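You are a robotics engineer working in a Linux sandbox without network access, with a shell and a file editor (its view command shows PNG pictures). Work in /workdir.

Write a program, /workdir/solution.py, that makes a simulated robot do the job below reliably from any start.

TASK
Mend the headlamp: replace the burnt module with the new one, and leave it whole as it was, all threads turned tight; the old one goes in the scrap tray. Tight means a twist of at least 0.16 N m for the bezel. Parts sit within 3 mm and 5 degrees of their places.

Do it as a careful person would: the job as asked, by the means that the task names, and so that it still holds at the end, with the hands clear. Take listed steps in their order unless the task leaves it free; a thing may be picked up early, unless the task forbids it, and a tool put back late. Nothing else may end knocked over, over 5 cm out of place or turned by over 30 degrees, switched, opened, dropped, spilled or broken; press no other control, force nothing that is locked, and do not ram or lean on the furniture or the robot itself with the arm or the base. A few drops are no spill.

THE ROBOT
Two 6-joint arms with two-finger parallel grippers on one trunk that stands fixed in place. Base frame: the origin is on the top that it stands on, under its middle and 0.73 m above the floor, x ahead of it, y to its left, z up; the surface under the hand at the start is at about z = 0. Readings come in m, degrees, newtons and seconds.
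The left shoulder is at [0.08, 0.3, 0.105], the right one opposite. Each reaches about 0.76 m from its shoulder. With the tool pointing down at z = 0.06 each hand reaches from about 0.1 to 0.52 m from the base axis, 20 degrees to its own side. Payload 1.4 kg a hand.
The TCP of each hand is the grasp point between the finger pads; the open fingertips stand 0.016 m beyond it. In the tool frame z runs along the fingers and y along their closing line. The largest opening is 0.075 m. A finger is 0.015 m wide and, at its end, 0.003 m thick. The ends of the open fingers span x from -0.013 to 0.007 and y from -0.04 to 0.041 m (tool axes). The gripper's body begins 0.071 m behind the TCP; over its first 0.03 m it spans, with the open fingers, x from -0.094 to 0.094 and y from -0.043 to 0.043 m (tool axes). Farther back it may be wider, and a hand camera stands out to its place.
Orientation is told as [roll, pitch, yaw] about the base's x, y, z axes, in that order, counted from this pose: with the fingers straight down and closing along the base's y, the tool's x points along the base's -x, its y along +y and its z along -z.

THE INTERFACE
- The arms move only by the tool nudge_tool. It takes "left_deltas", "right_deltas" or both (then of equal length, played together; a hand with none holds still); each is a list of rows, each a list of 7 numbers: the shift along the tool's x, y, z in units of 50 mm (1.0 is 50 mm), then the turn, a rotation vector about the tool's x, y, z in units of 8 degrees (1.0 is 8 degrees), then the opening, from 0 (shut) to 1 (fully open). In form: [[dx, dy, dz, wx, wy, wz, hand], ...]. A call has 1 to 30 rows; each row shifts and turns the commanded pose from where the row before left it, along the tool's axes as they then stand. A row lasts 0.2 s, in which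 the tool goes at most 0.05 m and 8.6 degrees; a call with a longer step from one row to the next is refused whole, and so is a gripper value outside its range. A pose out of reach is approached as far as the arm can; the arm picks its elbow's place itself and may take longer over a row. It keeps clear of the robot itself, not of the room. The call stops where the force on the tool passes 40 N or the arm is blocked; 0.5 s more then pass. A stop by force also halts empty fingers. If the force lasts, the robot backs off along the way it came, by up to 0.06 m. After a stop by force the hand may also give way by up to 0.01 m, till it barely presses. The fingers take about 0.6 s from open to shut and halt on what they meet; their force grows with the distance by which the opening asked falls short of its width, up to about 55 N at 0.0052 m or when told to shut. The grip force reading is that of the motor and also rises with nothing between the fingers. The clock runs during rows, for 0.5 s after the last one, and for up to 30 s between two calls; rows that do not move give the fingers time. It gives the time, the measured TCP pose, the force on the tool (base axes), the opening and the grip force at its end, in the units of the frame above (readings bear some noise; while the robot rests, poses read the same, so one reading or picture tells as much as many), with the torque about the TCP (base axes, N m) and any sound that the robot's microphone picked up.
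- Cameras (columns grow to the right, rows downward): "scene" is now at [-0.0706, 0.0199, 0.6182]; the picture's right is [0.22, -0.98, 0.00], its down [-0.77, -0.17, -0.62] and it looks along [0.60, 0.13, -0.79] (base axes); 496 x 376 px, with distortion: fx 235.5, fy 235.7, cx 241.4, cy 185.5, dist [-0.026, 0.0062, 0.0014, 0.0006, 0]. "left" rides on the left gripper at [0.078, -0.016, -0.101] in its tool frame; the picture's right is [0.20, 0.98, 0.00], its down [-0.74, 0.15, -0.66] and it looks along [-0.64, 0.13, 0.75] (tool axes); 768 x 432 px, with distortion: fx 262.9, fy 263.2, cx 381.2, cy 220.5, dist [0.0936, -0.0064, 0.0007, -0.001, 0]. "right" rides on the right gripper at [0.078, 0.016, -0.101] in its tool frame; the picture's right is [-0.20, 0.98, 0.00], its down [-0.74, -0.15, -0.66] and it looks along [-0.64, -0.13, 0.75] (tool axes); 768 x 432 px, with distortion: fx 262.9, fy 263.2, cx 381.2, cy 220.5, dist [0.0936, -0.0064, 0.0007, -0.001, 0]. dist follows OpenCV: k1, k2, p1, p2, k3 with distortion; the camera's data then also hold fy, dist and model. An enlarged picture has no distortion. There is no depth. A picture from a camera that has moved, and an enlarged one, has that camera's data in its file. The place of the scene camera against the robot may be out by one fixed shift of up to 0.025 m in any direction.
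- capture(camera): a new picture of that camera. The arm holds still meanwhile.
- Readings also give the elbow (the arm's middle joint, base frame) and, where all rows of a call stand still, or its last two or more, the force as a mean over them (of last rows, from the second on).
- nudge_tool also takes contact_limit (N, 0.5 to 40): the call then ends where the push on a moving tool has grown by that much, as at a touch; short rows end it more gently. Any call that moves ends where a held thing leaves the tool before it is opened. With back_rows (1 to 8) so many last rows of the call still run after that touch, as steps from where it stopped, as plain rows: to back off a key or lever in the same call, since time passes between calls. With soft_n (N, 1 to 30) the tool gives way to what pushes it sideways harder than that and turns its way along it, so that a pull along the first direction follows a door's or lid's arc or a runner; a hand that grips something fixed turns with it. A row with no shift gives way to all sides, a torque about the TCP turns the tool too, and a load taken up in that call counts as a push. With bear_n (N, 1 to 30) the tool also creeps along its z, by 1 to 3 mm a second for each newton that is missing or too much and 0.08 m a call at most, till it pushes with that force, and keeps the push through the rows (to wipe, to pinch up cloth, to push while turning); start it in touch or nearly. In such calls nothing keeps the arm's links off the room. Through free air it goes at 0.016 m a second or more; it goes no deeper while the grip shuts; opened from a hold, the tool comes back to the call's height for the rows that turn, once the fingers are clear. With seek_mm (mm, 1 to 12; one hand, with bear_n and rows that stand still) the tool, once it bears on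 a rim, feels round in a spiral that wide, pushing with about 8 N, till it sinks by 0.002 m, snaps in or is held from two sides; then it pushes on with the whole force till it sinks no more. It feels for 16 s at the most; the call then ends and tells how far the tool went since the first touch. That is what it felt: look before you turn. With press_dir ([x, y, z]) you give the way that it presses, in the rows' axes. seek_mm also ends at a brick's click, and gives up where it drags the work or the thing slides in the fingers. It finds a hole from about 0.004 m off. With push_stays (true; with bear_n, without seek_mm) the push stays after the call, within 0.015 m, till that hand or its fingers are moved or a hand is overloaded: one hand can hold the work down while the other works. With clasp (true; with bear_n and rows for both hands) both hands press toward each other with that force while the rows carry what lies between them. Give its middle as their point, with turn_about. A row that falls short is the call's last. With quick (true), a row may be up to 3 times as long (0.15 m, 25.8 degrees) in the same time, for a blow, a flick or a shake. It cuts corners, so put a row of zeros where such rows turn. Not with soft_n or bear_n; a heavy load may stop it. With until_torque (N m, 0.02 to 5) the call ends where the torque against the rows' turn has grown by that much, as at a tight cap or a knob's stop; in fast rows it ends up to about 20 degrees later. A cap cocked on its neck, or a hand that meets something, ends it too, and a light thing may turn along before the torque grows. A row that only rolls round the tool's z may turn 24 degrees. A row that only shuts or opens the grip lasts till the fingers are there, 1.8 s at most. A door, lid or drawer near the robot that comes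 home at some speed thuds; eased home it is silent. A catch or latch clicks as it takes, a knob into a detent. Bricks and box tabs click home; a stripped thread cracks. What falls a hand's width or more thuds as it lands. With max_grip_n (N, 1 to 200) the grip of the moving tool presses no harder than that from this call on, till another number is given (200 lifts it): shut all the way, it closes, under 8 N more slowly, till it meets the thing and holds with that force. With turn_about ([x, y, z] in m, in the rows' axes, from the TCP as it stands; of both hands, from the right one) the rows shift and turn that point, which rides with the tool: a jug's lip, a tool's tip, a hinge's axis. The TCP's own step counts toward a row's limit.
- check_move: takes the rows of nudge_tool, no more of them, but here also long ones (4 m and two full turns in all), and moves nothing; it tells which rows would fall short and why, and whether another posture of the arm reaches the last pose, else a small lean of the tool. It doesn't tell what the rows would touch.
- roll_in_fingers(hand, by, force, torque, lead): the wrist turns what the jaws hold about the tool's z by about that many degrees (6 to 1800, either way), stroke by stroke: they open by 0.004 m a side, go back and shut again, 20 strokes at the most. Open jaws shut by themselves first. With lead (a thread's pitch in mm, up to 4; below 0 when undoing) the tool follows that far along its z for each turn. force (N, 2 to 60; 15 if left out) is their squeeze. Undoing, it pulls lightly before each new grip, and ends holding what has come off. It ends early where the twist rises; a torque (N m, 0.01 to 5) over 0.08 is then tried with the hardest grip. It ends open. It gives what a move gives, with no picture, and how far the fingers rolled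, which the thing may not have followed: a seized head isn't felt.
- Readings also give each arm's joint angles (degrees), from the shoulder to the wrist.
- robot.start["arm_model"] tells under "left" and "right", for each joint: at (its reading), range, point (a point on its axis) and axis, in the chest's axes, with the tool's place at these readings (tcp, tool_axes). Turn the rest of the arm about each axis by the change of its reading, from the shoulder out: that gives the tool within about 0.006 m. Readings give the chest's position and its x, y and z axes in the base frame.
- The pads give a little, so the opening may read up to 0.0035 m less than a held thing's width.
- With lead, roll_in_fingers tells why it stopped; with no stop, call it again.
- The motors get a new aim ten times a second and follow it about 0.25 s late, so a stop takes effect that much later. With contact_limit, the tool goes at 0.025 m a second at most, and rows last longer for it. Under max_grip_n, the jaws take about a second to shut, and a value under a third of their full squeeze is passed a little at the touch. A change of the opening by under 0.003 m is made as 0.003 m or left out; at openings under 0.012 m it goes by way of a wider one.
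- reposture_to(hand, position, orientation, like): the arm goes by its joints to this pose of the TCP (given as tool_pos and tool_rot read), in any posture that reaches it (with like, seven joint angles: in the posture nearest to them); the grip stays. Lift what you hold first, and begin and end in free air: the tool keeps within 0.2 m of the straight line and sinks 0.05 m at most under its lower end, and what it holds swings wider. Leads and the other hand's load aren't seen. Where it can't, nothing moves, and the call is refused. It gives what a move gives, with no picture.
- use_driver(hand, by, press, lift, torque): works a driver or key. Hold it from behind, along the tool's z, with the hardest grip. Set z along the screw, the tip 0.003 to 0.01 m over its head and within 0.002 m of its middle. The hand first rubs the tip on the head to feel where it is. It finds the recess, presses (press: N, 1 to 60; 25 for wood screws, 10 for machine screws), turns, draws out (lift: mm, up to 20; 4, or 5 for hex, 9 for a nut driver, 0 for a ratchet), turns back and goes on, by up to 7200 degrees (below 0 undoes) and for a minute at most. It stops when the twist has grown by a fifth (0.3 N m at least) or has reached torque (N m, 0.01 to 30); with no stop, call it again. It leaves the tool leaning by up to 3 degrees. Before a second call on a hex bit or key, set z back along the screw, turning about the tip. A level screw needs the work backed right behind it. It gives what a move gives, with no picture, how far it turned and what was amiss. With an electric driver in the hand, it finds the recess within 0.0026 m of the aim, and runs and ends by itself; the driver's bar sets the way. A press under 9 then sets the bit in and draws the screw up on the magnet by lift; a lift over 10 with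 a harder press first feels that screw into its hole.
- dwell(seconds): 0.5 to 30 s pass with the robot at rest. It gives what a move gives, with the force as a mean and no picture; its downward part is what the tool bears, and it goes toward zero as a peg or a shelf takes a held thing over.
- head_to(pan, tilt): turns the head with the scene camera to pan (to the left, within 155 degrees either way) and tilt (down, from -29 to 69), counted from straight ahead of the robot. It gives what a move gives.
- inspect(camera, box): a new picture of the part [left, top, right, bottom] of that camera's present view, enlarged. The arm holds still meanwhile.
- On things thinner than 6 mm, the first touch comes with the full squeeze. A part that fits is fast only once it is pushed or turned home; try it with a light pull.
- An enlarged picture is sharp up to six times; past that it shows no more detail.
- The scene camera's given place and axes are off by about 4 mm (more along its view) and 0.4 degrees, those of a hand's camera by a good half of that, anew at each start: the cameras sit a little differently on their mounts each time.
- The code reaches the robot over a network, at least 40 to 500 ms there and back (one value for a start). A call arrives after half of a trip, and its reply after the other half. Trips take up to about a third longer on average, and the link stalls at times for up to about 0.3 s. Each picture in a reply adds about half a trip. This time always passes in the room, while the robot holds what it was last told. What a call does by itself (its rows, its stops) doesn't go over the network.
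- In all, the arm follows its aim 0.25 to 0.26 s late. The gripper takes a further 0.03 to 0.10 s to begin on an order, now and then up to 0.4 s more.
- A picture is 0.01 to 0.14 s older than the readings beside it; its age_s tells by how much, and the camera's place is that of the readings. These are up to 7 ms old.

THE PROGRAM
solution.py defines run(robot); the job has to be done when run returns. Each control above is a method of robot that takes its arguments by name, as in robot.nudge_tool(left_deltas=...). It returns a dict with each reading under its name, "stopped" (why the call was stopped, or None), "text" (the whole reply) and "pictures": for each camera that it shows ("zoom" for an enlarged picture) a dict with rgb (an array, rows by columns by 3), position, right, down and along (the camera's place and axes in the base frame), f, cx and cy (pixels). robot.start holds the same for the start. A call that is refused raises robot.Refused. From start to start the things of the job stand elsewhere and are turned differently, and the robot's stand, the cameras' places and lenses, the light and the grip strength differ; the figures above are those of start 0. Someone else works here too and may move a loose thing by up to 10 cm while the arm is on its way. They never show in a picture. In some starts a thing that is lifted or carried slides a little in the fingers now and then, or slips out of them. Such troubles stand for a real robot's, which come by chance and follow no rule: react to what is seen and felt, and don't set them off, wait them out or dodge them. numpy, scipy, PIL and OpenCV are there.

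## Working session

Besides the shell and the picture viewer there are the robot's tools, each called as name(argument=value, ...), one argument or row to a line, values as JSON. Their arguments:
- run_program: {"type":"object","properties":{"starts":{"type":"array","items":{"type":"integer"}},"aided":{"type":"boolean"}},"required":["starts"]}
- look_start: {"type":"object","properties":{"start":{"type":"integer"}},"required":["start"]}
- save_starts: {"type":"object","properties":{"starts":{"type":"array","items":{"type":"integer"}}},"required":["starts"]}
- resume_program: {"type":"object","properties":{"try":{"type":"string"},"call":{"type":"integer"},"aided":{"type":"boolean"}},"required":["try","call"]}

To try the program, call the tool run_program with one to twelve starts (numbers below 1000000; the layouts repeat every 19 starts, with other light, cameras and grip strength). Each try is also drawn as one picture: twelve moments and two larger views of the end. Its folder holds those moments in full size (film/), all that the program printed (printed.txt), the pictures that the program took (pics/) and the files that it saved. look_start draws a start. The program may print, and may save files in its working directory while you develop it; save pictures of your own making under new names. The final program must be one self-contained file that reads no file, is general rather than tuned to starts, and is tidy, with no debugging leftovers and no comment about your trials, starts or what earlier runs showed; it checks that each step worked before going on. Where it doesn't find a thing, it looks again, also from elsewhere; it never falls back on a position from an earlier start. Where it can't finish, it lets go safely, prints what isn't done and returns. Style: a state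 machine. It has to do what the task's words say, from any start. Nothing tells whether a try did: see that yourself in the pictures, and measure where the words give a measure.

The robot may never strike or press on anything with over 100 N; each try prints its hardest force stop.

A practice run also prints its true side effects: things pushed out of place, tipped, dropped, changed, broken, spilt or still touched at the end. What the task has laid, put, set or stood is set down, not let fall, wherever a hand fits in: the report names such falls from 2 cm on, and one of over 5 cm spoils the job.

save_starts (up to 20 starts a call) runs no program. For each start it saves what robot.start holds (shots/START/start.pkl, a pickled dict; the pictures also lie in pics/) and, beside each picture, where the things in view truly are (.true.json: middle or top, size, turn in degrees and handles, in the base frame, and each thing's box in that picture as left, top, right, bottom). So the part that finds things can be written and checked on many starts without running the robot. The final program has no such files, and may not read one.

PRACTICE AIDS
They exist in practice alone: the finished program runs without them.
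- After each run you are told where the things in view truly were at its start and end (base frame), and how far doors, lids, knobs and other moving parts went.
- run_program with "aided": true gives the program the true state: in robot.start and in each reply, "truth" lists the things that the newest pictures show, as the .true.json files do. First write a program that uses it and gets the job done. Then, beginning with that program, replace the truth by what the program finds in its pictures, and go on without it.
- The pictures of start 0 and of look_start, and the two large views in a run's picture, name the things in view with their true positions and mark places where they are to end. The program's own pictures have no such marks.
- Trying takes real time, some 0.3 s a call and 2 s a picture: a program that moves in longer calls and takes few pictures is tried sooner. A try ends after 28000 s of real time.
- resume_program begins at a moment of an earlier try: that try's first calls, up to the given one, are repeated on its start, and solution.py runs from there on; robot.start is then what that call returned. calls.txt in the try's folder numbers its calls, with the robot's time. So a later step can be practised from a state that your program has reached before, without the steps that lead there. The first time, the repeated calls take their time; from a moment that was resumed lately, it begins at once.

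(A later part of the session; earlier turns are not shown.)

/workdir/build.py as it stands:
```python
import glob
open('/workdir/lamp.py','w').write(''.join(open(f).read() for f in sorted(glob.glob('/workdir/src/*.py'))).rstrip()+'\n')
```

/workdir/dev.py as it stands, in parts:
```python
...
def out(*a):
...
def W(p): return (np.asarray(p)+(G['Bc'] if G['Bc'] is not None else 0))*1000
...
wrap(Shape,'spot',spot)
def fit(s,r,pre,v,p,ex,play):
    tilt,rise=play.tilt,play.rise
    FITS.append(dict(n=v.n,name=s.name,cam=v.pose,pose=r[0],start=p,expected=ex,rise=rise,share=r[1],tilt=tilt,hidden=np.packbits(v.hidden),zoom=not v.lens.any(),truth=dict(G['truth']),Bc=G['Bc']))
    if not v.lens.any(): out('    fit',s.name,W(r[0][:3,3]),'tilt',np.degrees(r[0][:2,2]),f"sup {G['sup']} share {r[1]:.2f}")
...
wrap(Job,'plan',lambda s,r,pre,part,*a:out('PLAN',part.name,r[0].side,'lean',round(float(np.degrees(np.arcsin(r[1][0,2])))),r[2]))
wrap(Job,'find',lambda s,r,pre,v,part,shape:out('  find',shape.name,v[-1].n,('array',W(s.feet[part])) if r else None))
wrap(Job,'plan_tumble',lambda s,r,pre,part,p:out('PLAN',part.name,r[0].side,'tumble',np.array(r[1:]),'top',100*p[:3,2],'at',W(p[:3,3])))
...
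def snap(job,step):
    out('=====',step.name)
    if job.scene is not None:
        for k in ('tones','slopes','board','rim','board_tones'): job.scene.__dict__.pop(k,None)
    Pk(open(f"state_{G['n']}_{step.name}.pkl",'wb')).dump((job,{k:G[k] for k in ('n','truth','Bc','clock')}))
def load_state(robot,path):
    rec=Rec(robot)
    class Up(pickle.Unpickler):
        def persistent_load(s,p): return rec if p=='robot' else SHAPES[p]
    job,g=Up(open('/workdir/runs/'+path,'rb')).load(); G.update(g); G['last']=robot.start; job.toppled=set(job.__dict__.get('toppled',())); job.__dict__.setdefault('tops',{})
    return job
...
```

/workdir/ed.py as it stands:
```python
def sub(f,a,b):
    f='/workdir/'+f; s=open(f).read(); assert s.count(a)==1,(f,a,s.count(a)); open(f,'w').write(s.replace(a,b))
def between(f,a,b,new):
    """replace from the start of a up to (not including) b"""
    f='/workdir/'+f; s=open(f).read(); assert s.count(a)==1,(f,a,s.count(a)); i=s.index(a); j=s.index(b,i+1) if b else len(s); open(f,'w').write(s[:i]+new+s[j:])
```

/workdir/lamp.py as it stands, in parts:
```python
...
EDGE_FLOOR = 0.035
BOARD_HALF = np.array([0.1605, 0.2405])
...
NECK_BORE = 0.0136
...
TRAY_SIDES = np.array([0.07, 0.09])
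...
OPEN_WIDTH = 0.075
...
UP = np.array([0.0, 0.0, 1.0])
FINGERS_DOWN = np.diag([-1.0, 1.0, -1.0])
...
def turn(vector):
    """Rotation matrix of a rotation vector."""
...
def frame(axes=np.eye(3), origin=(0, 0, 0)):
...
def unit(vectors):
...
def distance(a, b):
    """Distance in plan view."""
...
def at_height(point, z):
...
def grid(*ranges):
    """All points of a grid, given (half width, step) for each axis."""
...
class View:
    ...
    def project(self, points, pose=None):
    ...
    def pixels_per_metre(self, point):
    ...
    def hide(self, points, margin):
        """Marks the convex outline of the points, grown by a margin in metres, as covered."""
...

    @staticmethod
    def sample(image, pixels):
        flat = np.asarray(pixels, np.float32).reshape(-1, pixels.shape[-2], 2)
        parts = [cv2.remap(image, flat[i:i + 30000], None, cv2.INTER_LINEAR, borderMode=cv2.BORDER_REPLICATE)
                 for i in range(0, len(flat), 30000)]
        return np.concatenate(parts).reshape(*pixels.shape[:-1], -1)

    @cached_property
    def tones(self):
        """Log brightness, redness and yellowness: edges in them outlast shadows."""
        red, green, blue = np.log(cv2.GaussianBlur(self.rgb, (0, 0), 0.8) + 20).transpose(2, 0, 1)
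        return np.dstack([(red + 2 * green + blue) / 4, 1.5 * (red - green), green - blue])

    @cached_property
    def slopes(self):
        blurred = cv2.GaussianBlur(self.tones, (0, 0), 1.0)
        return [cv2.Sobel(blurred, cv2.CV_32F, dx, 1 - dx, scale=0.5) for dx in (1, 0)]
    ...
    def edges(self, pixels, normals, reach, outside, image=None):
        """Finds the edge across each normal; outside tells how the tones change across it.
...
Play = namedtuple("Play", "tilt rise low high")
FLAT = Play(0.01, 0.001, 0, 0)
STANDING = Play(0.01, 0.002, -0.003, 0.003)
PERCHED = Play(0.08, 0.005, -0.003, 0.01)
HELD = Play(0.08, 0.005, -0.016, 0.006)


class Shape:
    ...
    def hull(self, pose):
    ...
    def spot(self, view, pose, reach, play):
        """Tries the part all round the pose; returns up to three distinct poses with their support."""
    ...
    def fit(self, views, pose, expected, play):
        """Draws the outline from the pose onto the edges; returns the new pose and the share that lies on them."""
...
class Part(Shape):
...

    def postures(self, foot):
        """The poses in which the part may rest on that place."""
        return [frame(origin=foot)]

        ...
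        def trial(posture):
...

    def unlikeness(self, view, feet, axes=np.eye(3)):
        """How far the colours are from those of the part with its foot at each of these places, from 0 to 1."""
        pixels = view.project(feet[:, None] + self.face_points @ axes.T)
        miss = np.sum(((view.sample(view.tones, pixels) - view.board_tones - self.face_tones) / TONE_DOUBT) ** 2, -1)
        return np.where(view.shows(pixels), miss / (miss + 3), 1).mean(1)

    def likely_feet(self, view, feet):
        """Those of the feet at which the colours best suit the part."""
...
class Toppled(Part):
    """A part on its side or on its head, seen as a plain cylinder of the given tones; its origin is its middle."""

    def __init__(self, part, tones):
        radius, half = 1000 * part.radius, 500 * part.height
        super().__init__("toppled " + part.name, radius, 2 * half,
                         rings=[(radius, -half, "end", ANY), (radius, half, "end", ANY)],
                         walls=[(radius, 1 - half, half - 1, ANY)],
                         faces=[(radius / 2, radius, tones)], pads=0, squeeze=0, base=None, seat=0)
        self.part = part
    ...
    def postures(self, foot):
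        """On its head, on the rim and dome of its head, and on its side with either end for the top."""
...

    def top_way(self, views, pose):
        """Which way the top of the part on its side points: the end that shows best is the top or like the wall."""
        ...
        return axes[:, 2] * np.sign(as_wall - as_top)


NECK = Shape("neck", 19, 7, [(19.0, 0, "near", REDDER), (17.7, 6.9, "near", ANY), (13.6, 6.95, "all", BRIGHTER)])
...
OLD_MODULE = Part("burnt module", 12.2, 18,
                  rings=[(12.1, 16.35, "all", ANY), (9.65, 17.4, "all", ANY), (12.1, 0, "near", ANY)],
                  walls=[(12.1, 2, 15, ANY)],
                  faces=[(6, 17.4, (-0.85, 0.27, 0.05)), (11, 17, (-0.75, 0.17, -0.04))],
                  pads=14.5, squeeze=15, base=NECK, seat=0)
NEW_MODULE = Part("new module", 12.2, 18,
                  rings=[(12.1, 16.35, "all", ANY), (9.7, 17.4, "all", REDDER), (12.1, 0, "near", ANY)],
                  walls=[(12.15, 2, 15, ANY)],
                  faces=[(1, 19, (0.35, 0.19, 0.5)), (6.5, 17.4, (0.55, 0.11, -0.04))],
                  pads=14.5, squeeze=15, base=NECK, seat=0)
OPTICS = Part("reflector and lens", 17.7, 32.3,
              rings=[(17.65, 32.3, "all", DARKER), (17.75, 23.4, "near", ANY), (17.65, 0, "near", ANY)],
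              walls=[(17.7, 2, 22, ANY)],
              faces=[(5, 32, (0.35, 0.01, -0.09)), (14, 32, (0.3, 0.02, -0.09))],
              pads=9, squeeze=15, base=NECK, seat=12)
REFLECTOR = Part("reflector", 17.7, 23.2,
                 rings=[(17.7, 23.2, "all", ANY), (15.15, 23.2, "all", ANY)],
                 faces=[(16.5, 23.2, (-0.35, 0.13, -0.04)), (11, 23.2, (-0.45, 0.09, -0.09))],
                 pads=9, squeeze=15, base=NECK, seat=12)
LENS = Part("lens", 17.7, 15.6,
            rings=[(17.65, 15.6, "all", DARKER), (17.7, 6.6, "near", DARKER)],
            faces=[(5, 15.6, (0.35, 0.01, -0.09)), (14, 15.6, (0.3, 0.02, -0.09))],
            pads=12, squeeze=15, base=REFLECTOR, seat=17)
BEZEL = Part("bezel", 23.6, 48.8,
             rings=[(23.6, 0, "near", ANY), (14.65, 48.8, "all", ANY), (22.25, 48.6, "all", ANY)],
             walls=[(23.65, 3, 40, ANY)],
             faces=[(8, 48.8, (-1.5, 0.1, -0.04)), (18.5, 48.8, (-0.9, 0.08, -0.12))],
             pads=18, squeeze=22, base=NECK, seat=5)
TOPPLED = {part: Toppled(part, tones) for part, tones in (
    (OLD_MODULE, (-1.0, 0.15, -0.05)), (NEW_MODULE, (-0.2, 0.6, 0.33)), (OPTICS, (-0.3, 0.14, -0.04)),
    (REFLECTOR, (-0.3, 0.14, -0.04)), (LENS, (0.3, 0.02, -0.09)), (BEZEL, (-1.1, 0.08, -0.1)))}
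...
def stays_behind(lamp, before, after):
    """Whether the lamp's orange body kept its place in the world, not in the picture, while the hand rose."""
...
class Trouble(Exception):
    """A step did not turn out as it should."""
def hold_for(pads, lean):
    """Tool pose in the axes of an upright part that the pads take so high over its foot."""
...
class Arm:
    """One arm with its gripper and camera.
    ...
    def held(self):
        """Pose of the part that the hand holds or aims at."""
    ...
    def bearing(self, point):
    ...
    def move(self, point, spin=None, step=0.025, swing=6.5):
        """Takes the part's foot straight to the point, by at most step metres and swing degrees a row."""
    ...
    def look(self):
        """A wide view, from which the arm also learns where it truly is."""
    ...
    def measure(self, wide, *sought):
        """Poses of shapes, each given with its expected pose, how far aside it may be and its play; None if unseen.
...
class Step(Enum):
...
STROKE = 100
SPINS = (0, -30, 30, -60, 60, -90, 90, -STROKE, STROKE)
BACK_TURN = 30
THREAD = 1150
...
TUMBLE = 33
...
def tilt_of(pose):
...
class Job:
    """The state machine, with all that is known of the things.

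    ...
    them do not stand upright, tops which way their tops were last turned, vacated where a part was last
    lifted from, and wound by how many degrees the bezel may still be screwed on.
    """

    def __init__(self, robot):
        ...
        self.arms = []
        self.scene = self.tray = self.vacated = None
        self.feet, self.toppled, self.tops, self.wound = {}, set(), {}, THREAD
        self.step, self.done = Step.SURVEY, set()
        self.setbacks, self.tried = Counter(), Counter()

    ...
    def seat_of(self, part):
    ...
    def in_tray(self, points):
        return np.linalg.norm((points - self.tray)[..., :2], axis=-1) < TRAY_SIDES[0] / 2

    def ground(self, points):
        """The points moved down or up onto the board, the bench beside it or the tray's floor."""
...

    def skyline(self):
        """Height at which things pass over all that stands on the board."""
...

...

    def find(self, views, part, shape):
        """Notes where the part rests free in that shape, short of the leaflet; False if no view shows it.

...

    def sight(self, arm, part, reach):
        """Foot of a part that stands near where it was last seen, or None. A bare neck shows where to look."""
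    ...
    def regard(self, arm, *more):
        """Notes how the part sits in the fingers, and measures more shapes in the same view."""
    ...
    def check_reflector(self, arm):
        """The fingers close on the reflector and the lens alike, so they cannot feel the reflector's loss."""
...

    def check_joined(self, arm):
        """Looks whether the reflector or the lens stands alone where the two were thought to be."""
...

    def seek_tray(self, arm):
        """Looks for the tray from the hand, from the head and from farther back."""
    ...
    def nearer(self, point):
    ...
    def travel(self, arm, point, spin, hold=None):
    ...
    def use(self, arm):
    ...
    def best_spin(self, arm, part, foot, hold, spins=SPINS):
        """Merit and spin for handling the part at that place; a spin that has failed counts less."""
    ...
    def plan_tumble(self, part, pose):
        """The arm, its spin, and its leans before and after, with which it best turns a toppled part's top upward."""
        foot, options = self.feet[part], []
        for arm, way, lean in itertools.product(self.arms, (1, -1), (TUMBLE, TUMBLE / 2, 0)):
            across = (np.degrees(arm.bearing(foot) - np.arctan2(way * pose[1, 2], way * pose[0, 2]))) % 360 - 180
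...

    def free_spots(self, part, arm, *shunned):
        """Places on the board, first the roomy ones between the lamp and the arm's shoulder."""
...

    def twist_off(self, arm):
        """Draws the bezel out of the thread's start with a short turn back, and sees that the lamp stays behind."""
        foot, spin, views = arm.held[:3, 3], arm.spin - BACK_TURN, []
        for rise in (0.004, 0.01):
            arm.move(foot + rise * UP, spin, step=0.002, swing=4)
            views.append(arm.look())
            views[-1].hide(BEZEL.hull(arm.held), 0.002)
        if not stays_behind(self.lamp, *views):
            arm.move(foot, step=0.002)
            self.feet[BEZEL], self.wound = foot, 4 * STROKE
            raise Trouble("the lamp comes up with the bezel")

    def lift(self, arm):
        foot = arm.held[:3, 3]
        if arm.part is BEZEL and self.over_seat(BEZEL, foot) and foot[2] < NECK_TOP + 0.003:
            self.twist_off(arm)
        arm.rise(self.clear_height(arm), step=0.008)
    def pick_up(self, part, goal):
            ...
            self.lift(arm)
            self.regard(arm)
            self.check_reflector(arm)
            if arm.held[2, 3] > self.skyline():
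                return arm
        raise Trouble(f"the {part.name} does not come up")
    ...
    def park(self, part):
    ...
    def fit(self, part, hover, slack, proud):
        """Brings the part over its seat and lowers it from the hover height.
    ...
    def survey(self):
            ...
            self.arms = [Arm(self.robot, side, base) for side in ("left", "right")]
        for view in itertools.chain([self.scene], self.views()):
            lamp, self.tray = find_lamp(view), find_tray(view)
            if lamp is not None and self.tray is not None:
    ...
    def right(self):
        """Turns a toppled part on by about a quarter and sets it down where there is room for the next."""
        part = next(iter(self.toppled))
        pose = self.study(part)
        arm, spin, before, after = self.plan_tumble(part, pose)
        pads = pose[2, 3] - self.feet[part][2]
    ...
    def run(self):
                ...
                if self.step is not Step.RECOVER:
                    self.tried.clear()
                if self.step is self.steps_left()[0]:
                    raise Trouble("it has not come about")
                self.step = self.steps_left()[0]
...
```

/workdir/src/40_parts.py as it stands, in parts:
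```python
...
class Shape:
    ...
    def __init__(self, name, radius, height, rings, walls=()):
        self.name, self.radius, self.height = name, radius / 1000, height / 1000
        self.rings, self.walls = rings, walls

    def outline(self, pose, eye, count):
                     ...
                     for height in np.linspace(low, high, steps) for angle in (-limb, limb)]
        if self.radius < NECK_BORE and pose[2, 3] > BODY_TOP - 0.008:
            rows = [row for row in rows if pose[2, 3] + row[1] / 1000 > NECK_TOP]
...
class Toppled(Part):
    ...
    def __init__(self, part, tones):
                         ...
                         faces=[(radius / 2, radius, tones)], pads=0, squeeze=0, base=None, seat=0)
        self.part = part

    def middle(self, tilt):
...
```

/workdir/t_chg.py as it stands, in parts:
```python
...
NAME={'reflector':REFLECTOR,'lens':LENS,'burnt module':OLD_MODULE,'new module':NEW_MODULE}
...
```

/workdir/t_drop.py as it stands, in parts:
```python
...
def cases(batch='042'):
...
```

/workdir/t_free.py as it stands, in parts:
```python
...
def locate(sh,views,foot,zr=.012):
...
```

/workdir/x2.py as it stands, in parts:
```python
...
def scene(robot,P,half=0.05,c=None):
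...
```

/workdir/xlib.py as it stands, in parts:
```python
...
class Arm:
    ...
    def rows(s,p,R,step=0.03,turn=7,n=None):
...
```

```bash
cd /workdir && cat > /tmp/e2.py <<'P'
from ed import *
f='src/20_view.py'
sub(f,'''    @cached_property
    def board(self):''','''    def novelty(self, before, points, size):
        """How much each point shows a patch of about that size with edges that an earlier picture lacked."""
        now, then = np.dstack(self.slopes), np.dstack(before.slopes)
        new = np.linalg.norm([now, now - then], axis=-1).min(0)
        new = np.float32(np.clip(new / EDGE_FLOOR / 2 - 1, 0, 1) * (1 - self.hidden))
        inner, outer = (cv2.GaussianBlur(new, (0, 0), k * size * self.pixels_per_metre(points.mean(0))) for k in (0.7, 2))
        return self.sample(inner - outer, self.project(points[:, None])).ravel()

    @cached_property
    def board(self):''')
f='src/40_parts.py'
sub(f,"HELD = Play(0.08, 0.005, -0.016, 0.006)\n","HELD = Play(0.08, 0.005, -0.016, 0.006)\nLOOSE = Play(0.3, 0.02, 0, 0.04)\n")
between(f,'    def postures(self, foot):\n        """The poses in which','    def unlikeness(','')
between(f,'    def postures(self, foot):','    def top_way(','''    def locate(self, views, foot):
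        """The pose on or over the foot that best suits all the views, and the share of its outline on edges."""
        shifts = grid((0.016, 0.002), (0.016, 0.002), (LOOSE.high / 2, 0.002)) + LOOSE.high / 2 * UP
        trials = []
        for tilt, headings in ((0, 1), (18, 6), (36, 10), (54, 14), (72, 18), (90, 19)):
            for heading in np.linspace(0, 2 * np.pi, headings, endpoint=False):
                pose = frame(turn(heading * UP) @ turn([0, np.radians(tilt), 0]), foot + self.middle(tilt) * UP)
                merit = np.mean([self.support(view, pose, shifts) for view in views], 0) - 2 * shifts[:, 2]
                trials.append((merit.max(), frame(origin=shifts[merit.argmax()]) @ pose))
        trials.sort(key=lambda trial: -trial[0])
        return max((self.fit(views, pose, pose, LOOSE) for _, pose in trials[:8]), key=lambda fit: fit[1])

    def heads_up(self, views, pose):
        """Whether the upper end of the part has the rings of its top."""
        pose = pose @ frame(origin=-self.height / 2 * UP)
        return self.part.fit(views, pose, pose, STANDING)[1] > 0.58

''')
sub(f,'''"""A part on its side or on its head, seen as a plain cylinder''','''"""A part that does not stand level on its foot, seen as a plain cylinder''')
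sub(f,''' of the given tones; its origin is its middle."""''',''' of the given tones round its middle."""''')
f='src/60_job.py'
sub(f,'''    lifted from, and wound by how many degrees the bezel may still be screwed on.
''','''    lifted from, misled where a part was sought in vain, and wound by how many degrees the bezel may still be
    screwed on.
''')
sub(f,'''        self.scene = self.tray = self.vacated = None
        self.feet, self.toppled, self.tops, self.wound = {}, set(), {}, THREAD
''','''        self.scene = self.first_overview = self.tray = self.vacated = None
        self.feet, self.toppled, self.tops, self.misled, self.wound = {}, set(), {}, [], THREAD
''')
sub(f,"< TRAY_SIDES[0] / 2\n","< TRAY_SIDES.mean() / 2\n")
sub(f,'''    def skyline(self):''','''    def places(self, *taken):
        """Where a part may have come to rest, short of the leaflet and outside of the given circles."""
        places = self.ground(grid((BOARD_HALF[0] + 0.1, 0.002), (BOARD_HALF[1] + 0.1, 0.002), (0, 1)))
        for middle, radius in taken:
            places = places[np.linalg.norm((places - middle)[:, :2], axis=1) > radius]
        return places[places[:, 0] < BOARD_HALF[0] + 0.02]

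    def skyline(self):''')
between(f,'    def find(self, views','    def sight(self','''    def find(self, view, part):
        """Notes where the part stands free, of like matches nearest to its last place; False if it is not seen."""
        places = self.places(*((foot, 0.04 if other is NECK else other.radius + part.radius / 2)
                               for other, foot in self.feet.items() if other is not part))
        matches = []
        for place in part.likely_feet(view, places):
            for pose, support in part.spot(view, frame(origin=place), 0.005, FLAT):
                foot = self.ground(pose[:3, 3])
                if support > 0.55 and part.unlikeness(view, foot[None]) < 0.6:
                    matches.append((support - 0.5 * distance(foot, self.feet.get(part, foot)), foot))
        if matches:
            self.feet[part] = max(matches, key=lambda match: match[0])[1]
        return bool(matches)

    def find_toppled(self, part):
        """Takes the part to lie where something has turned up since the survey, rather near its last place."""
        view, places = next(self.views()), self.places(*((place, 0.02) for place in self.misled))
        view.hide(BEZEL.hull(frame(origin=self.lamp)), 0.003)
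        for other, foot in self.feet.items():
            if other is not part:
                view.hide(other.hull(frame(origin=foot)), 0.001)
        novelty = view.novelty(self.first_overview, places + part.radius * UP, part.radius)
        if part not in self.feet or novelty.max() < 0.1:
            raise Trouble(f"the {part.name} is nowhere to be seen")
        self.feet[part] = places[np.argmax(novelty - 0.5 * np.linalg.norm(places - self.feet[part], axis=1))]
        self.toppled.add(part)

    def search(self, arm, part):
        """Finds a part that is not where it was, first from where the hand is."""
        self.toppled.discard(part)
        if part is OPTICS:
            self.check_joined(arm)
        if not any(self.find(view, part) for view in itertools.chain([arm.look()], self.views())):
            self.find_toppled(part)
            raise Trouble(f"the {part.name} has toppled")

    def study(self, part):
        """Pose of a toppled part with z toward its top. From one side alone, its postures can look alike."""
        foot, shape, views = self.feet[part], TOPPLED[part], []
        arm = self.use(self.nearer(foot))
        for spin in (-90, -30, 30, 90):
            self.travel(arm, foot + 0.075 * UP, spin, hold_for(part.radius, 0))
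            views.append(arm.look())
        pose, share = shape.locate(views, foot)
        if share < 0.47:
            self.misled.append(foot)
            self.search(arm, part)
            raise Trouble(f"the {part.name} does not lie where it seemed to")
        self.feet[part] = self.ground(pose[:3, 3])
        if tilt_of(pose) < 60:
            reverse = part in self.tops or not shape.heads_up(views, pose)
        else:
            reverse = pose[:3, 2] @ self.tops.get(part, shape.top_way(views, pose)) < 0
        return pose @ frame(FINGERS_DOWN) if reverse else pose

''')
between(f,'        foot, options = self.feet[part], []\n        for arm, way, lean','    def free_spots','''        foot, tilt, options = self.feet[part], tilt_of(pose), []
        for arm, way, lean in itertools.product(self.arms, (1, -1), (TUMBLE, TUMBLE / 2, 0)):
            across = (np.degrees(arm.bearing(foot) - np.arctan2(way * pose[1, 2], way * pose[0, 2]))) % 360 - 180
            hold, swing = hold_for(pose[2, 3] - foot[2], way * lean), min(tilt, lean + TUMBLE)
            merit, spin = self.best_spin(arm, part, foot, hold, [across] if 10 < tilt < 170 else SPINS)
            merit += swing / 12 - lean / 60 - 3 * distance(arm.shoulder, foot)
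            options.append((merit, arm, spin, way * lean, way * (lean - swing)))
        return max(options, key=lambda option: option[0])[1:]

''')
between(f,'    def twist_off(','    def lift(','''    def twist_off(self, arm):
        """Draws the bezel off the neck with a short turn back, and sees that the lamp stays behind.

        It looks at each stage, since a bezel that slides in the fingers drops back into the thread.
        """
        foot, spin, views = arm.held[:3, 3], arm.spin - BACK_TURN, []
        for rise in (0.004, 0.01, 0.017, 0.024, 0.031):
            arm.move(foot + rise * UP, spin, step=0.002, swing=4)
            views.append(arm.look())
            views[-1].hide(BEZEL.hull(arm.held), 0.002)
            if len(views) > 1 and not stays_behind(self.lamp, *views[-2:]):
                arm.move(foot, step=0.002)
                self.feet[BEZEL], self.wound = foot, 4 * STROKE
                raise Trouble("the lamp comes up with the bezel")

''')
sub(f,'''        self.regard(arm)
        arm.move(foot + 0.006 * UP)
''','''        self.regard(arm)
        self.check_reflector(arm)
        arm.move(foot + 0.006 * UP)
''')
sub(f,'''        for view in itertools.chain([self.scene], self.views()):
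''','''        self.first_overview = next(self.views())
        for view in itertools.chain([self.scene], self.views()):
''')
sub(f,'''        """Turns a toppled part on by about a quarter and sets it down where there is room for the next."""
        part = next(iter(self.toppled))
        pose = self.study(part)
''','''        """Turns a toppled part on by up to a quarter and sets it down where there is room for the next."""
        part = next(iter(self.toppled))
        pose = self.study(part)
        if part is OLD_MODULE and self.in_tray(self.feet[part]):
            return self.toppled.remove(part)
''')
sub(f,'''                    self.tried.clear()
''','''                    self.tried.clear()
                    self.misled.clear()
''')
P
PYTHONPATH=. python3 /tmp/e2.py && python3 build.py && awk 'length>120' lamp.py
```

```text
        inner, outer = (cv2.GaussianBlur(new, (0, 0), k * size * self.pixels_per_metre(points.mean(0))) for k in (0.7, 2))
```

```bash
cd /workdir && cat > /tmp/e3.py <<'P'
from ed import *
f='src/20_view.py'
sub(f,'''        inner, outer = (cv2.GaussianBlur(new, (0, 0), k * size * self.pixels_per_metre(points.mean(0))) for k in (0.7, 2))
        return self.sample(inner - outer, self.project(points[:, None])).ravel()
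''','''        sigma = size * self.pixels_per_metre(points.mean(0))
        patches = cv2.GaussianBlur(new, (0, 0), 0.7 * sigma) - cv2.GaussianBlur(new, (0, 0), 2 * sigma)
        return self.sample(patches, self.project(points[:, None])).ravel()
''')
f='src/60_job.py'
sub(f,'''short of the leaflet and outside of the given circles."""''','''short of the leaflet and outside of the given circles."""''')
sub(f,"        for middle, radius in taken:\n","        for middle, radius in [*taken, *((place, 0.02) for place in self.misled)]:\n")
sub(f,'''        view, places = next(self.views()), self.places(*((place, 0.02) for place in self.misled))
        view.hide(BEZEL.hull(frame(origin=self.lamp)), 0.003)
        for other, foot in self.feet.items():
            if other is not part:
                view.hide(other.hull(frame(origin=foot)), 0.001)
''','''        view, places = self.all_but(part, next(self.views())), self.places()
        view.hide(BEZEL.hull(frame(origin=self.lamp)), 0.003)
''')
sub(f,'''    def find(self, view, part):''','''    def all_but(self, part, view):
        """The view with all known things but the part marked as covered."""
        for other, foot in self.feet.items():
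            if other is not part:
                view.hide(other.hull(frame(origin=foot)), 0.001)
        return view

    def find(self, view, part):''')
sub(f,'''            views.append(arm.look())
        pose, share = shape.locate''','''            views.append(self.all_but(part, arm.look()))
        pose, share = shape.locate''')
P
PYTHONPATH=. python3 /tmp/e3.py && python3 build.py && cat > t_free3.py <<'P'
from t_chg import *
import time
rng=np.random.default_rng(0)
for i,D in enumerate(cases()):
    if i%2!=int(sys.argv[1]) or i==3: continue
    part=NAME[D['name']]; vs=[D['mk'](k) for k in D['views']]; o=[]
    for v in vs:
        for n,f in D['feet'].items():
            if n!=part.name and n!='reflector and lens' and not(n=='reflector' and i in (13,17,27,31)): v.hide(SH[n].hull(frame(origin=f)),.001)
    foot=at_height(D['mid']+rng.uniform(-.01,.01,3),.012); t=time.time()
    p,s=TOPPLED[part].locate(vs,foot); o.append('own %.2f %d err %.0f up %d %.0fs'%(s,tilt_of(p),np.linalg.norm(p[:3,3]-D['mid'])*1000,TOPPLED[part].heads_up(vs,p),time.time()-t))
    if part in(REFLECTOR,LENS): p,s=TOPPLED[OPTICS].locate(vs,foot); o.append('optics %.2f %d z%.0f'%(s,tilt_of(p),p[2,3]*1000))
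    away=foot+.05*unit(at_height(D['feet']['neck']-foot,0)); p,s=TOPPLED[part].locate(vs,away); o.append('false %.2f at %.0f from lamp'%(s,distance(p[:3,3],D['feet']['neck'])*1000))
    print(i,D['name'][:5],D['truth']['tilt'],*o,sep=' | ',flush=True)
P
(OMP_NUM_THREADS=1 python3 t_free3.py 0 > /tmp/a0 & OMP_NUM_THREADS=1 python3 t_free3.py 1 > /tmp/a1; wait); cat /tmp/a0 /tmp/a1 | sort -n
```

```text
0 | refle | 0 | own 0.80 0 err 1 up 1 13s | optics 0.47 0 z29 | false 0.33 at 32 from lamp
2 | new m | 90 | own 0.70 88 err 2 up 0 11s | false 0.43 at 45 from lampTraceback (most recent call last):
  File "/workdir/t_free3.py", line 13, in <module>
    away=foot+.05*unit(at_height(D['feet']['neck']-foot,0)); p,s=TOPPLED[part].locate(vs,away); o.append('false %.2f at %.0f from lamp'%(s,distance(p[:3,3],D['feet']['neck'])*1000))
                                                                 ~~~~~~~~~~~~~~~~~~~~^^^^^^^^^
  File "/workdir/lamp.py", line 605, in locate
    return max((self.fit(views, pose, pose, LOOSE) for _, pose in trials[:8]), key=lambda fit: fit[1])
  File "/workdir/lamp.py", line 605, in <genexpr>
    return max((self.fit(views, pose, pose, LOOSE) for _, pose in trials[:8]), key=lambda fit: fit[1])
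                ~~~~~~~~^^^^^^^^^^^^^^^^^^^^^^^^^^
  File "/workdir/lamp.py", line 532, in fit
    ties, shown = zip(*(self.tie(view, expected @ nudge_frame(values), reach) for view in views))
                  ~~~^^^^^^^^^^^^^^^^^^^^^^^^^^^^^^^^^^^^^^^^^^^^^^^^^^^^^^^^^^^^^^^^^^^^^^^^^^^^
  File "/workdir/lamp.py", line 532, in <genexpr>
    ties, shown = zip(*(self.tie(view, expected @ nudge_frame(values), reach) for view in views))
                        ~~~~~~~~^^^^^^^^^^^^^^^^^^^^^^^^^^^^^^^^^^^^^^^^^^^^^
  File "/workdir/lamp.py", line 520, in tie
    points, ways, outside = self.outline(pose, view.pose[:3, 3], 14)
                            ~~~~~~~~~~~~^^^^^^^^^^^^^^^^^^^^^^^^^^^^
  File "/workdir/lamp.py", line 488, in outline
    radius, height, angle, upright, *outside = np.transpose(rows)
    ^^^^^^^^^^^^^^^^^^^^^^^^^^^^^^^^^^^^^^^^
ValueError: not enough values to unpack (expected at least 4, got 0)
Traceback (most recent call last):
  File "/workdir/t_free3.py", line 13, in <module>
    away=foot+.05*unit(at_height(D['feet']['neck']-foot,0)); p,s=TOPPLED[part].locate(vs,away); o.append('false %.2f at %.0f from lamp'%(s,distance(p[:3,3],D['feet']['neck'])*1000))
                                                                 ~~~~~~~~~~~~~~~~~~~~^^^^^^^^^
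  File "/workdir/lamp.py", line 605, in locate
    return max((self.fit(views, pose, pose, LOOSE) for _, pose in trials[:8]), key=lambda fit: fit[1])
  File "/workdir/lamp.py", line 605, in <genexpr>
    return max((self.fit(views, pose, pose, LOOSE) for _, pose in trials[:8]), key=lambda fit: fit[1])
                ~~~~~~~~^^^^^^^^^^^^^^^^^^^^^^^^^^
  File "/workdir/lamp.py", line 532, in fit
    ties, shown = zip(*(self.tie(view, expected @ nudge_frame(values), reach) for view in views))
                  ~~~^^^^^^^^^^^^^^^^^^^^^^^^^^^^^^^^^^^^^^^^^^^^^^^^^^^^^^^^^^^^^^^^^^^^^^^^^^^^
  File "/workdir/lamp.py", line 532, in <genexpr>
    ties, shown = zip(*(self.tie(view, expected @ nudge_frame(values), reach) for view in views))
                        ~~~~~~~~^^^^^^^^^^^^^^^^^^^^^^^^^^^^^^^^^^^^^^^^^^^^^
  File "/workdir/lamp.py", line 520, in tie
    points, ways, outside = self.outline(pose, view.pose[:3, 3], 14)
                            ~~~~~~~~~~~~^^^^^^^^^^^^^^^^^^^^^^^^^^^^
  File "/workdir/lamp.py", line 488, in outline
    radius, height, angle, upright, *outside = np.transpose(rows)
    ^^^^^^^^^^^^^^^^^^^^^^^^^^^^^^^^^^^^^^^^
ValueError: not enough values to unpack (expected at least 4, got 0)
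```

```bash
cd /workdir && cat > /tmp/e4.py <<'P'
from ed import *
f='src/40_parts.py'
sub(f,"        self.rings, self.walls = rings, walls\n","        self.rings, self.walls, self.sinks = rings, walls, self.radius < NECK_BORE\n")
sub(f,"if self.radius < NECK_BORE and pose[2, 3]","if self.sinks and pose[2, 3]")
sub(f,"        self.part = part\n","        self.part, self.sinks = part, False\n")
P
PYTHONPATH=. python3 /tmp/e4.py && python3 build.py; (OMP_NUM_THREADS=1 python3 t_free3.py 0 > /tmp/a0 & OMP_NUM_THREADS=1 python3 t_free3.py 1 > /tmp/a1; wait); cat /tmp/a0 /tmp/a1 | sort -n
```

```text
Still running in the background as job /tmp/bash_jobs.1000/396311bfdf02 (pid 10764).
```

```bash
cat /tmp/bash_jobs.1000/396311bfdf02/stdout
```

```text
0 | refle | 0 | own 0.80 0 err 1 up 1 14s | optics 0.47 0 z29 | false 0.33 at 32 from lamp
1 | burnt | 90 | own 0.62 87 err 3 up 0 11s | false 0.16 at 113 from lamp
2 | new m | 90 | own 0.70 88 err 2 up 0 13s | false 0.43 at 45 from lamp
4 | burnt | 0 | own 0.74 7 err 3 up 1 12s | false 0.62 at 18 from lamp
5 | new m | 90 | own 0.55 88 err 1 up 0 12s | false 0.24 at 101 from lamp
6 | refle | 180 | own 0.74 2 err 1 up 0 14s | optics 0.52 17 z30 | false 0.50 at 43 from lamp
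7 | burnt | 0 | own 0.75 3 err 3 up 1 11s | false 0.42 at 51 from lamp
8 | new m | 0 | own 0.53 19 err 3 up 0 13s | false 0.25 at 129 from lamp
9 | refle | 0 | own 0.85 0 err 1 up 1 16s | optics 0.42 17 z35 | false 0.35 at 45 from lamp
10 | burnt | 0 | own 0.75 2 err 3 up 1 12s | false 0.54 at 21 from lamp
11 | new m | 0 | own 0.63 5 err 4 up 1 12s | false 0.24 at 99 from lamp
12 | refle | 40 | own 0.80 37 err 1 up 1 14s | optics 0.50 33 z37 | false 0.54 at 18 from lamp
13 | lens | 83 | own 0.63 38 err 15 up 0 13s | optics 0.52 35 z37 | false 0.45 at 19 from lamp
14 | burnt | 0 | own 0.76 4 err 2 up 1 12s | false 0.49 at 34 from lamp
15 | new m | 90 | own 0.58 89 err 1 up 0 12s | false 0.49 at 39 from lamp
16 | refle | 147 | own 0.57 37 err 2 up 0 14s | optics 0.37 16 z36 | false 0.47 at 38 from lamp
17 | lens | 180 | own 0.63 6 err 3 up 1 14s | optics 0.44 3 z30 | false 0.54 at 87 from lamp
18 | burnt | 0 | own 0.67 3 err 3 up 1 12s | false 0.37 at 55 from lamp
19 | new m | 0 | own 0.58 5 err 3 up 1 11s | false 0.28 at 51 from lamp
20 | refle | 90 | own 0.66 90 err 1 up 0 14s | optics 0.47 89 z30 | false 0.47 at 23 from lamp
21 | burnt | 90 | own 0.65 88 err 2 up 0 12s | false 0.51 at 73 from lamp
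22 | new m | 0 | own 0.70 3 err 3 up 1 12s | false 0.16 at 127 from lamp
23 | refle | 0 | own 0.84 0 err 0 up 1 14s | optics 0.51 0 z29 | false 0.47 at 31 from lamp
24 | burnt | 162 | own 0.68 14 err 1 up 0 12s | false 0.32 at 57 from lamp
25 | new m | 0 | own 0.55 4 err 3 up 1 11s | false 0.32 at 54 from lamp
26 | refle | 180 | own 0.56 1 err 1 up 0 15s | optics 0.42 18 z35 | false 0.49 at 30 from lamp
27 | lens | 180 | own 0.54 18 err 5 up 0 13s | optics 0.52 3 z30 | false 0.37 at 63 from lamp
28 | burnt | 90 | own 0.64 89 err 1 up 1 11s | false 0.44 at 64 from lamp
29 | new m | 0 | own 0.63 3 err 1 up 1 12s | false 0.57 at 23 from lamp
30 | refle | 0 | own 0.73 1 err 9 up 0 14s | optics 0.74 0 z28 | false 0.47 at 21 from lamp
31 | lens | 0 | own 0.71 2 err 1 up 1 14s | optics 0.72 0 z28 | false 0.41 at 20 from lamp
32 | burnt | 90 | own 0.69 93 err 2 up 0 12s | false 0.41 at 84 from lamp
33 | new m | 0 | own 0.74 3 err 2 up 1 12s | false 0.43 at 42 from lamp
34 | refle | 180 | own 0.69 1 err 1 up 0 14s | optics 0.48 2 z30 | false 0.38 at 67 from lamp
35 | burnt | 0 | own 0.69 3 err 3 up 0 12s | false 0.54 at 23 from lamp
36 | new m | 0 | own 0.66 3 err 1 up 1 12s | false 0.38 at 43 from lamp
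```

```bash
cd /workdir && cat > /tmp/e5.py <<'P'
from ed import *
f='src/60_job.py'
sub(f,'''        if share < 0.47:
''','''        if part is OPTICS and TOPPLED[REFLECTOR].locate(views, foot)[1] > max(0.5, share + 0.1):
            self.split(REFLECTOR, foot, self.lamp)
        if share < 0.5:
''')
between(f,'    def check_joined(','    def seek_tray(','''    def split(self, half, foot, guess):
        """Notes that only one half of the optics is at the foot, and guesses where the other is."""
        del self.feet[OPTICS]
        self.toppled.discard(OPTICS)
        self.misled.clear()
        self.feet.update({LENS: guess, REFLECTOR: guess, half: foot})
        raise Trouble("the lens has come off the reflector")

    def check_joined(self, arm):
        """Looks whether the reflector or the lens stands alone where the two were thought to be."""
        foot = self.feet[OPTICS]
        for half, guess in ((REFLECTOR, self.ground(foot)), (LENS, self.vacated)):
            pose, = arm.measure(arm.look(), (half, frame(origin=foot), 0.018, STANDING))
            if pose is not None:
                self.split(half, at_height(pose[:3, 3], foot[2]), guess)

''')
sub('dev.py',"def fit(s,r,pre,v,p,ex,play):\n","def fit(s,r,pre,vs,p,ex,play):\n    v=vs[0]\n    if isinstance(s,Toppled): return\n")
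sub('dev.py',"lambda s,r,pre,v,part,shape:out('  find',shape.name,v[-1].n,('array',W(s.feet[part])) if r else None))","lambda s,r,pre,v,part:out('  find',part.name,v.n,('array',W(s.feet[part])) if r else None))\nwrap(Job,'find_toppled',lambda s,r,pre,part:out('  find toppled',part.name,('array',W(s.feet[part]))))\nwrap(Toppled,'locate',lambda s,r,pre,*a:out('  tumble locate',s.part.name,W(r[0][:3,3]),100*r[0][:3,2],'share %.2f'%r[1]))")
sub('dev.py',"    if job.scene is not None:\n        for k in ('tones','slopes','board','rim','board_tones'): job.scene.__dict__.pop(k,None)","    for v in filter(None,(job.scene,job.first_overview)):\n        for k in ('tones','slopes','board','rim','board_tones'): v.__dict__.pop(k,None)")
sub('dev.py',"job.__dict__.setdefault('tops',{})","job.__dict__.setdefault('tops',{}); job.__dict__.setdefault('misled',[]); job.__dict__.setdefault('first_overview',None)")
P
PYTHONPATH=. python3 /tmp/e5.py && python3 build.py && cat > inj2.py <<'P'
"""dev only: lets parts go in mid-carry; the state machine has to recover"""
import dev,lamp,numpy as np
from dev import *
RNG=np.random.default_rng(); ARMED={}; TODO=set()
_send=Arm.send
def send(s,rows,**k):
    if ARMED.get('now') and s.part and len(rows)>2:
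        ARMED['now']=False; i=int(RNG.integers(1,min(len(rows),6))); op=(s.width+.006)/OPEN_WIDTH
        for r in rows[i:]: r[6]=op
        out('#### DROP',s.part.name,'row',i,'of',len(rows))
        _send(s,rows[:i+2],**k); _send(s,[[0]*6+[op]]*2+[[0]*7]*5); s.command=s.goal=s.angles; raise Trouble('dropped')
    return _send(s,rows,**k)
Arm.send=send
_move=Arm.move
def move(s,point,*a,**k):
    if s.part in TODO and distance(point,s.held[:3,3])>.04: TODO.remove(s.part); ARMED['now']=True
    return _move(s,point,*a,**k)
Arm.move=move
_park=Job.park_optics
def park_optics(job):
    if REFLECTOR in TODO:
        del job.feet[OPTICS]; job.feet[REFLECTOR]=job.seat_of(REFLECTOR); job.feet[LENS]=job.seat_of(LENS)
        snap(job,Step.PARK_OPTICS); job.park(LENS); job.park(REFLECTOR)
    else: _park(job)
Job.park_optics=park_optics
def run(robot):
    TODO.update([REFLECTOR if RNG.random()<.7 else OPTICS,OLD_MODULE,NEW_MODULE]); dev.run(robot)
P
cat > solution.py <<'P'
import sys
sys.path.insert(0,'/workdir')
import inj2
def run(robot):
    inj2.run(robot)
P
python3 -c "import solution"; python3 -m pyflakes lamp.py 2>/dev/null; cat rep.py | head -30
```

```text
"""python3 rep.py NNN : compact report of a batch from dbg.txt"""
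import sys,glob,re,collections
for d in sorted(glob.glob(f'/workdir/runs/{sys.argv[1]}_*')):
    L=open(d+'/dbg.txt').read().split('\n'); step=None; tr=[]; T={}; tw=0
    for l in L:
        if '=====' in l: step=l.split()[-1]
        if 'TROUBLE' in l: tr.append(l[1:].split()[0]+' '+step+':'+re.sub(r'\(stopped in row (\d+).*?: ',r'(r\1 ',l.split('TROUBLE')[1])[:60])
        m=re.search(r'TRUTH (.*?) \[(.*)\] tilt (\d+)',l)
        if m: T[m[1]]=([float(x) for x in m[2].split()],int(m[3]))
        m=re.search(r' tw (\S+)',l)
        if m and step=='TIGHTEN': tw=max(tw,float(m[1]))
    b=T['bezel']; body=T['headlamp body']
    print(d.split('/')[-1],open(d+'/printed.txt').read().strip().split('\n')[-1][:26],'bezel',b[0][2],b[1],'tw',tw,'Traceback' if any('Traceback' in l for l in L) else '')
    for t in tr[:10]: print('      ',t)
```

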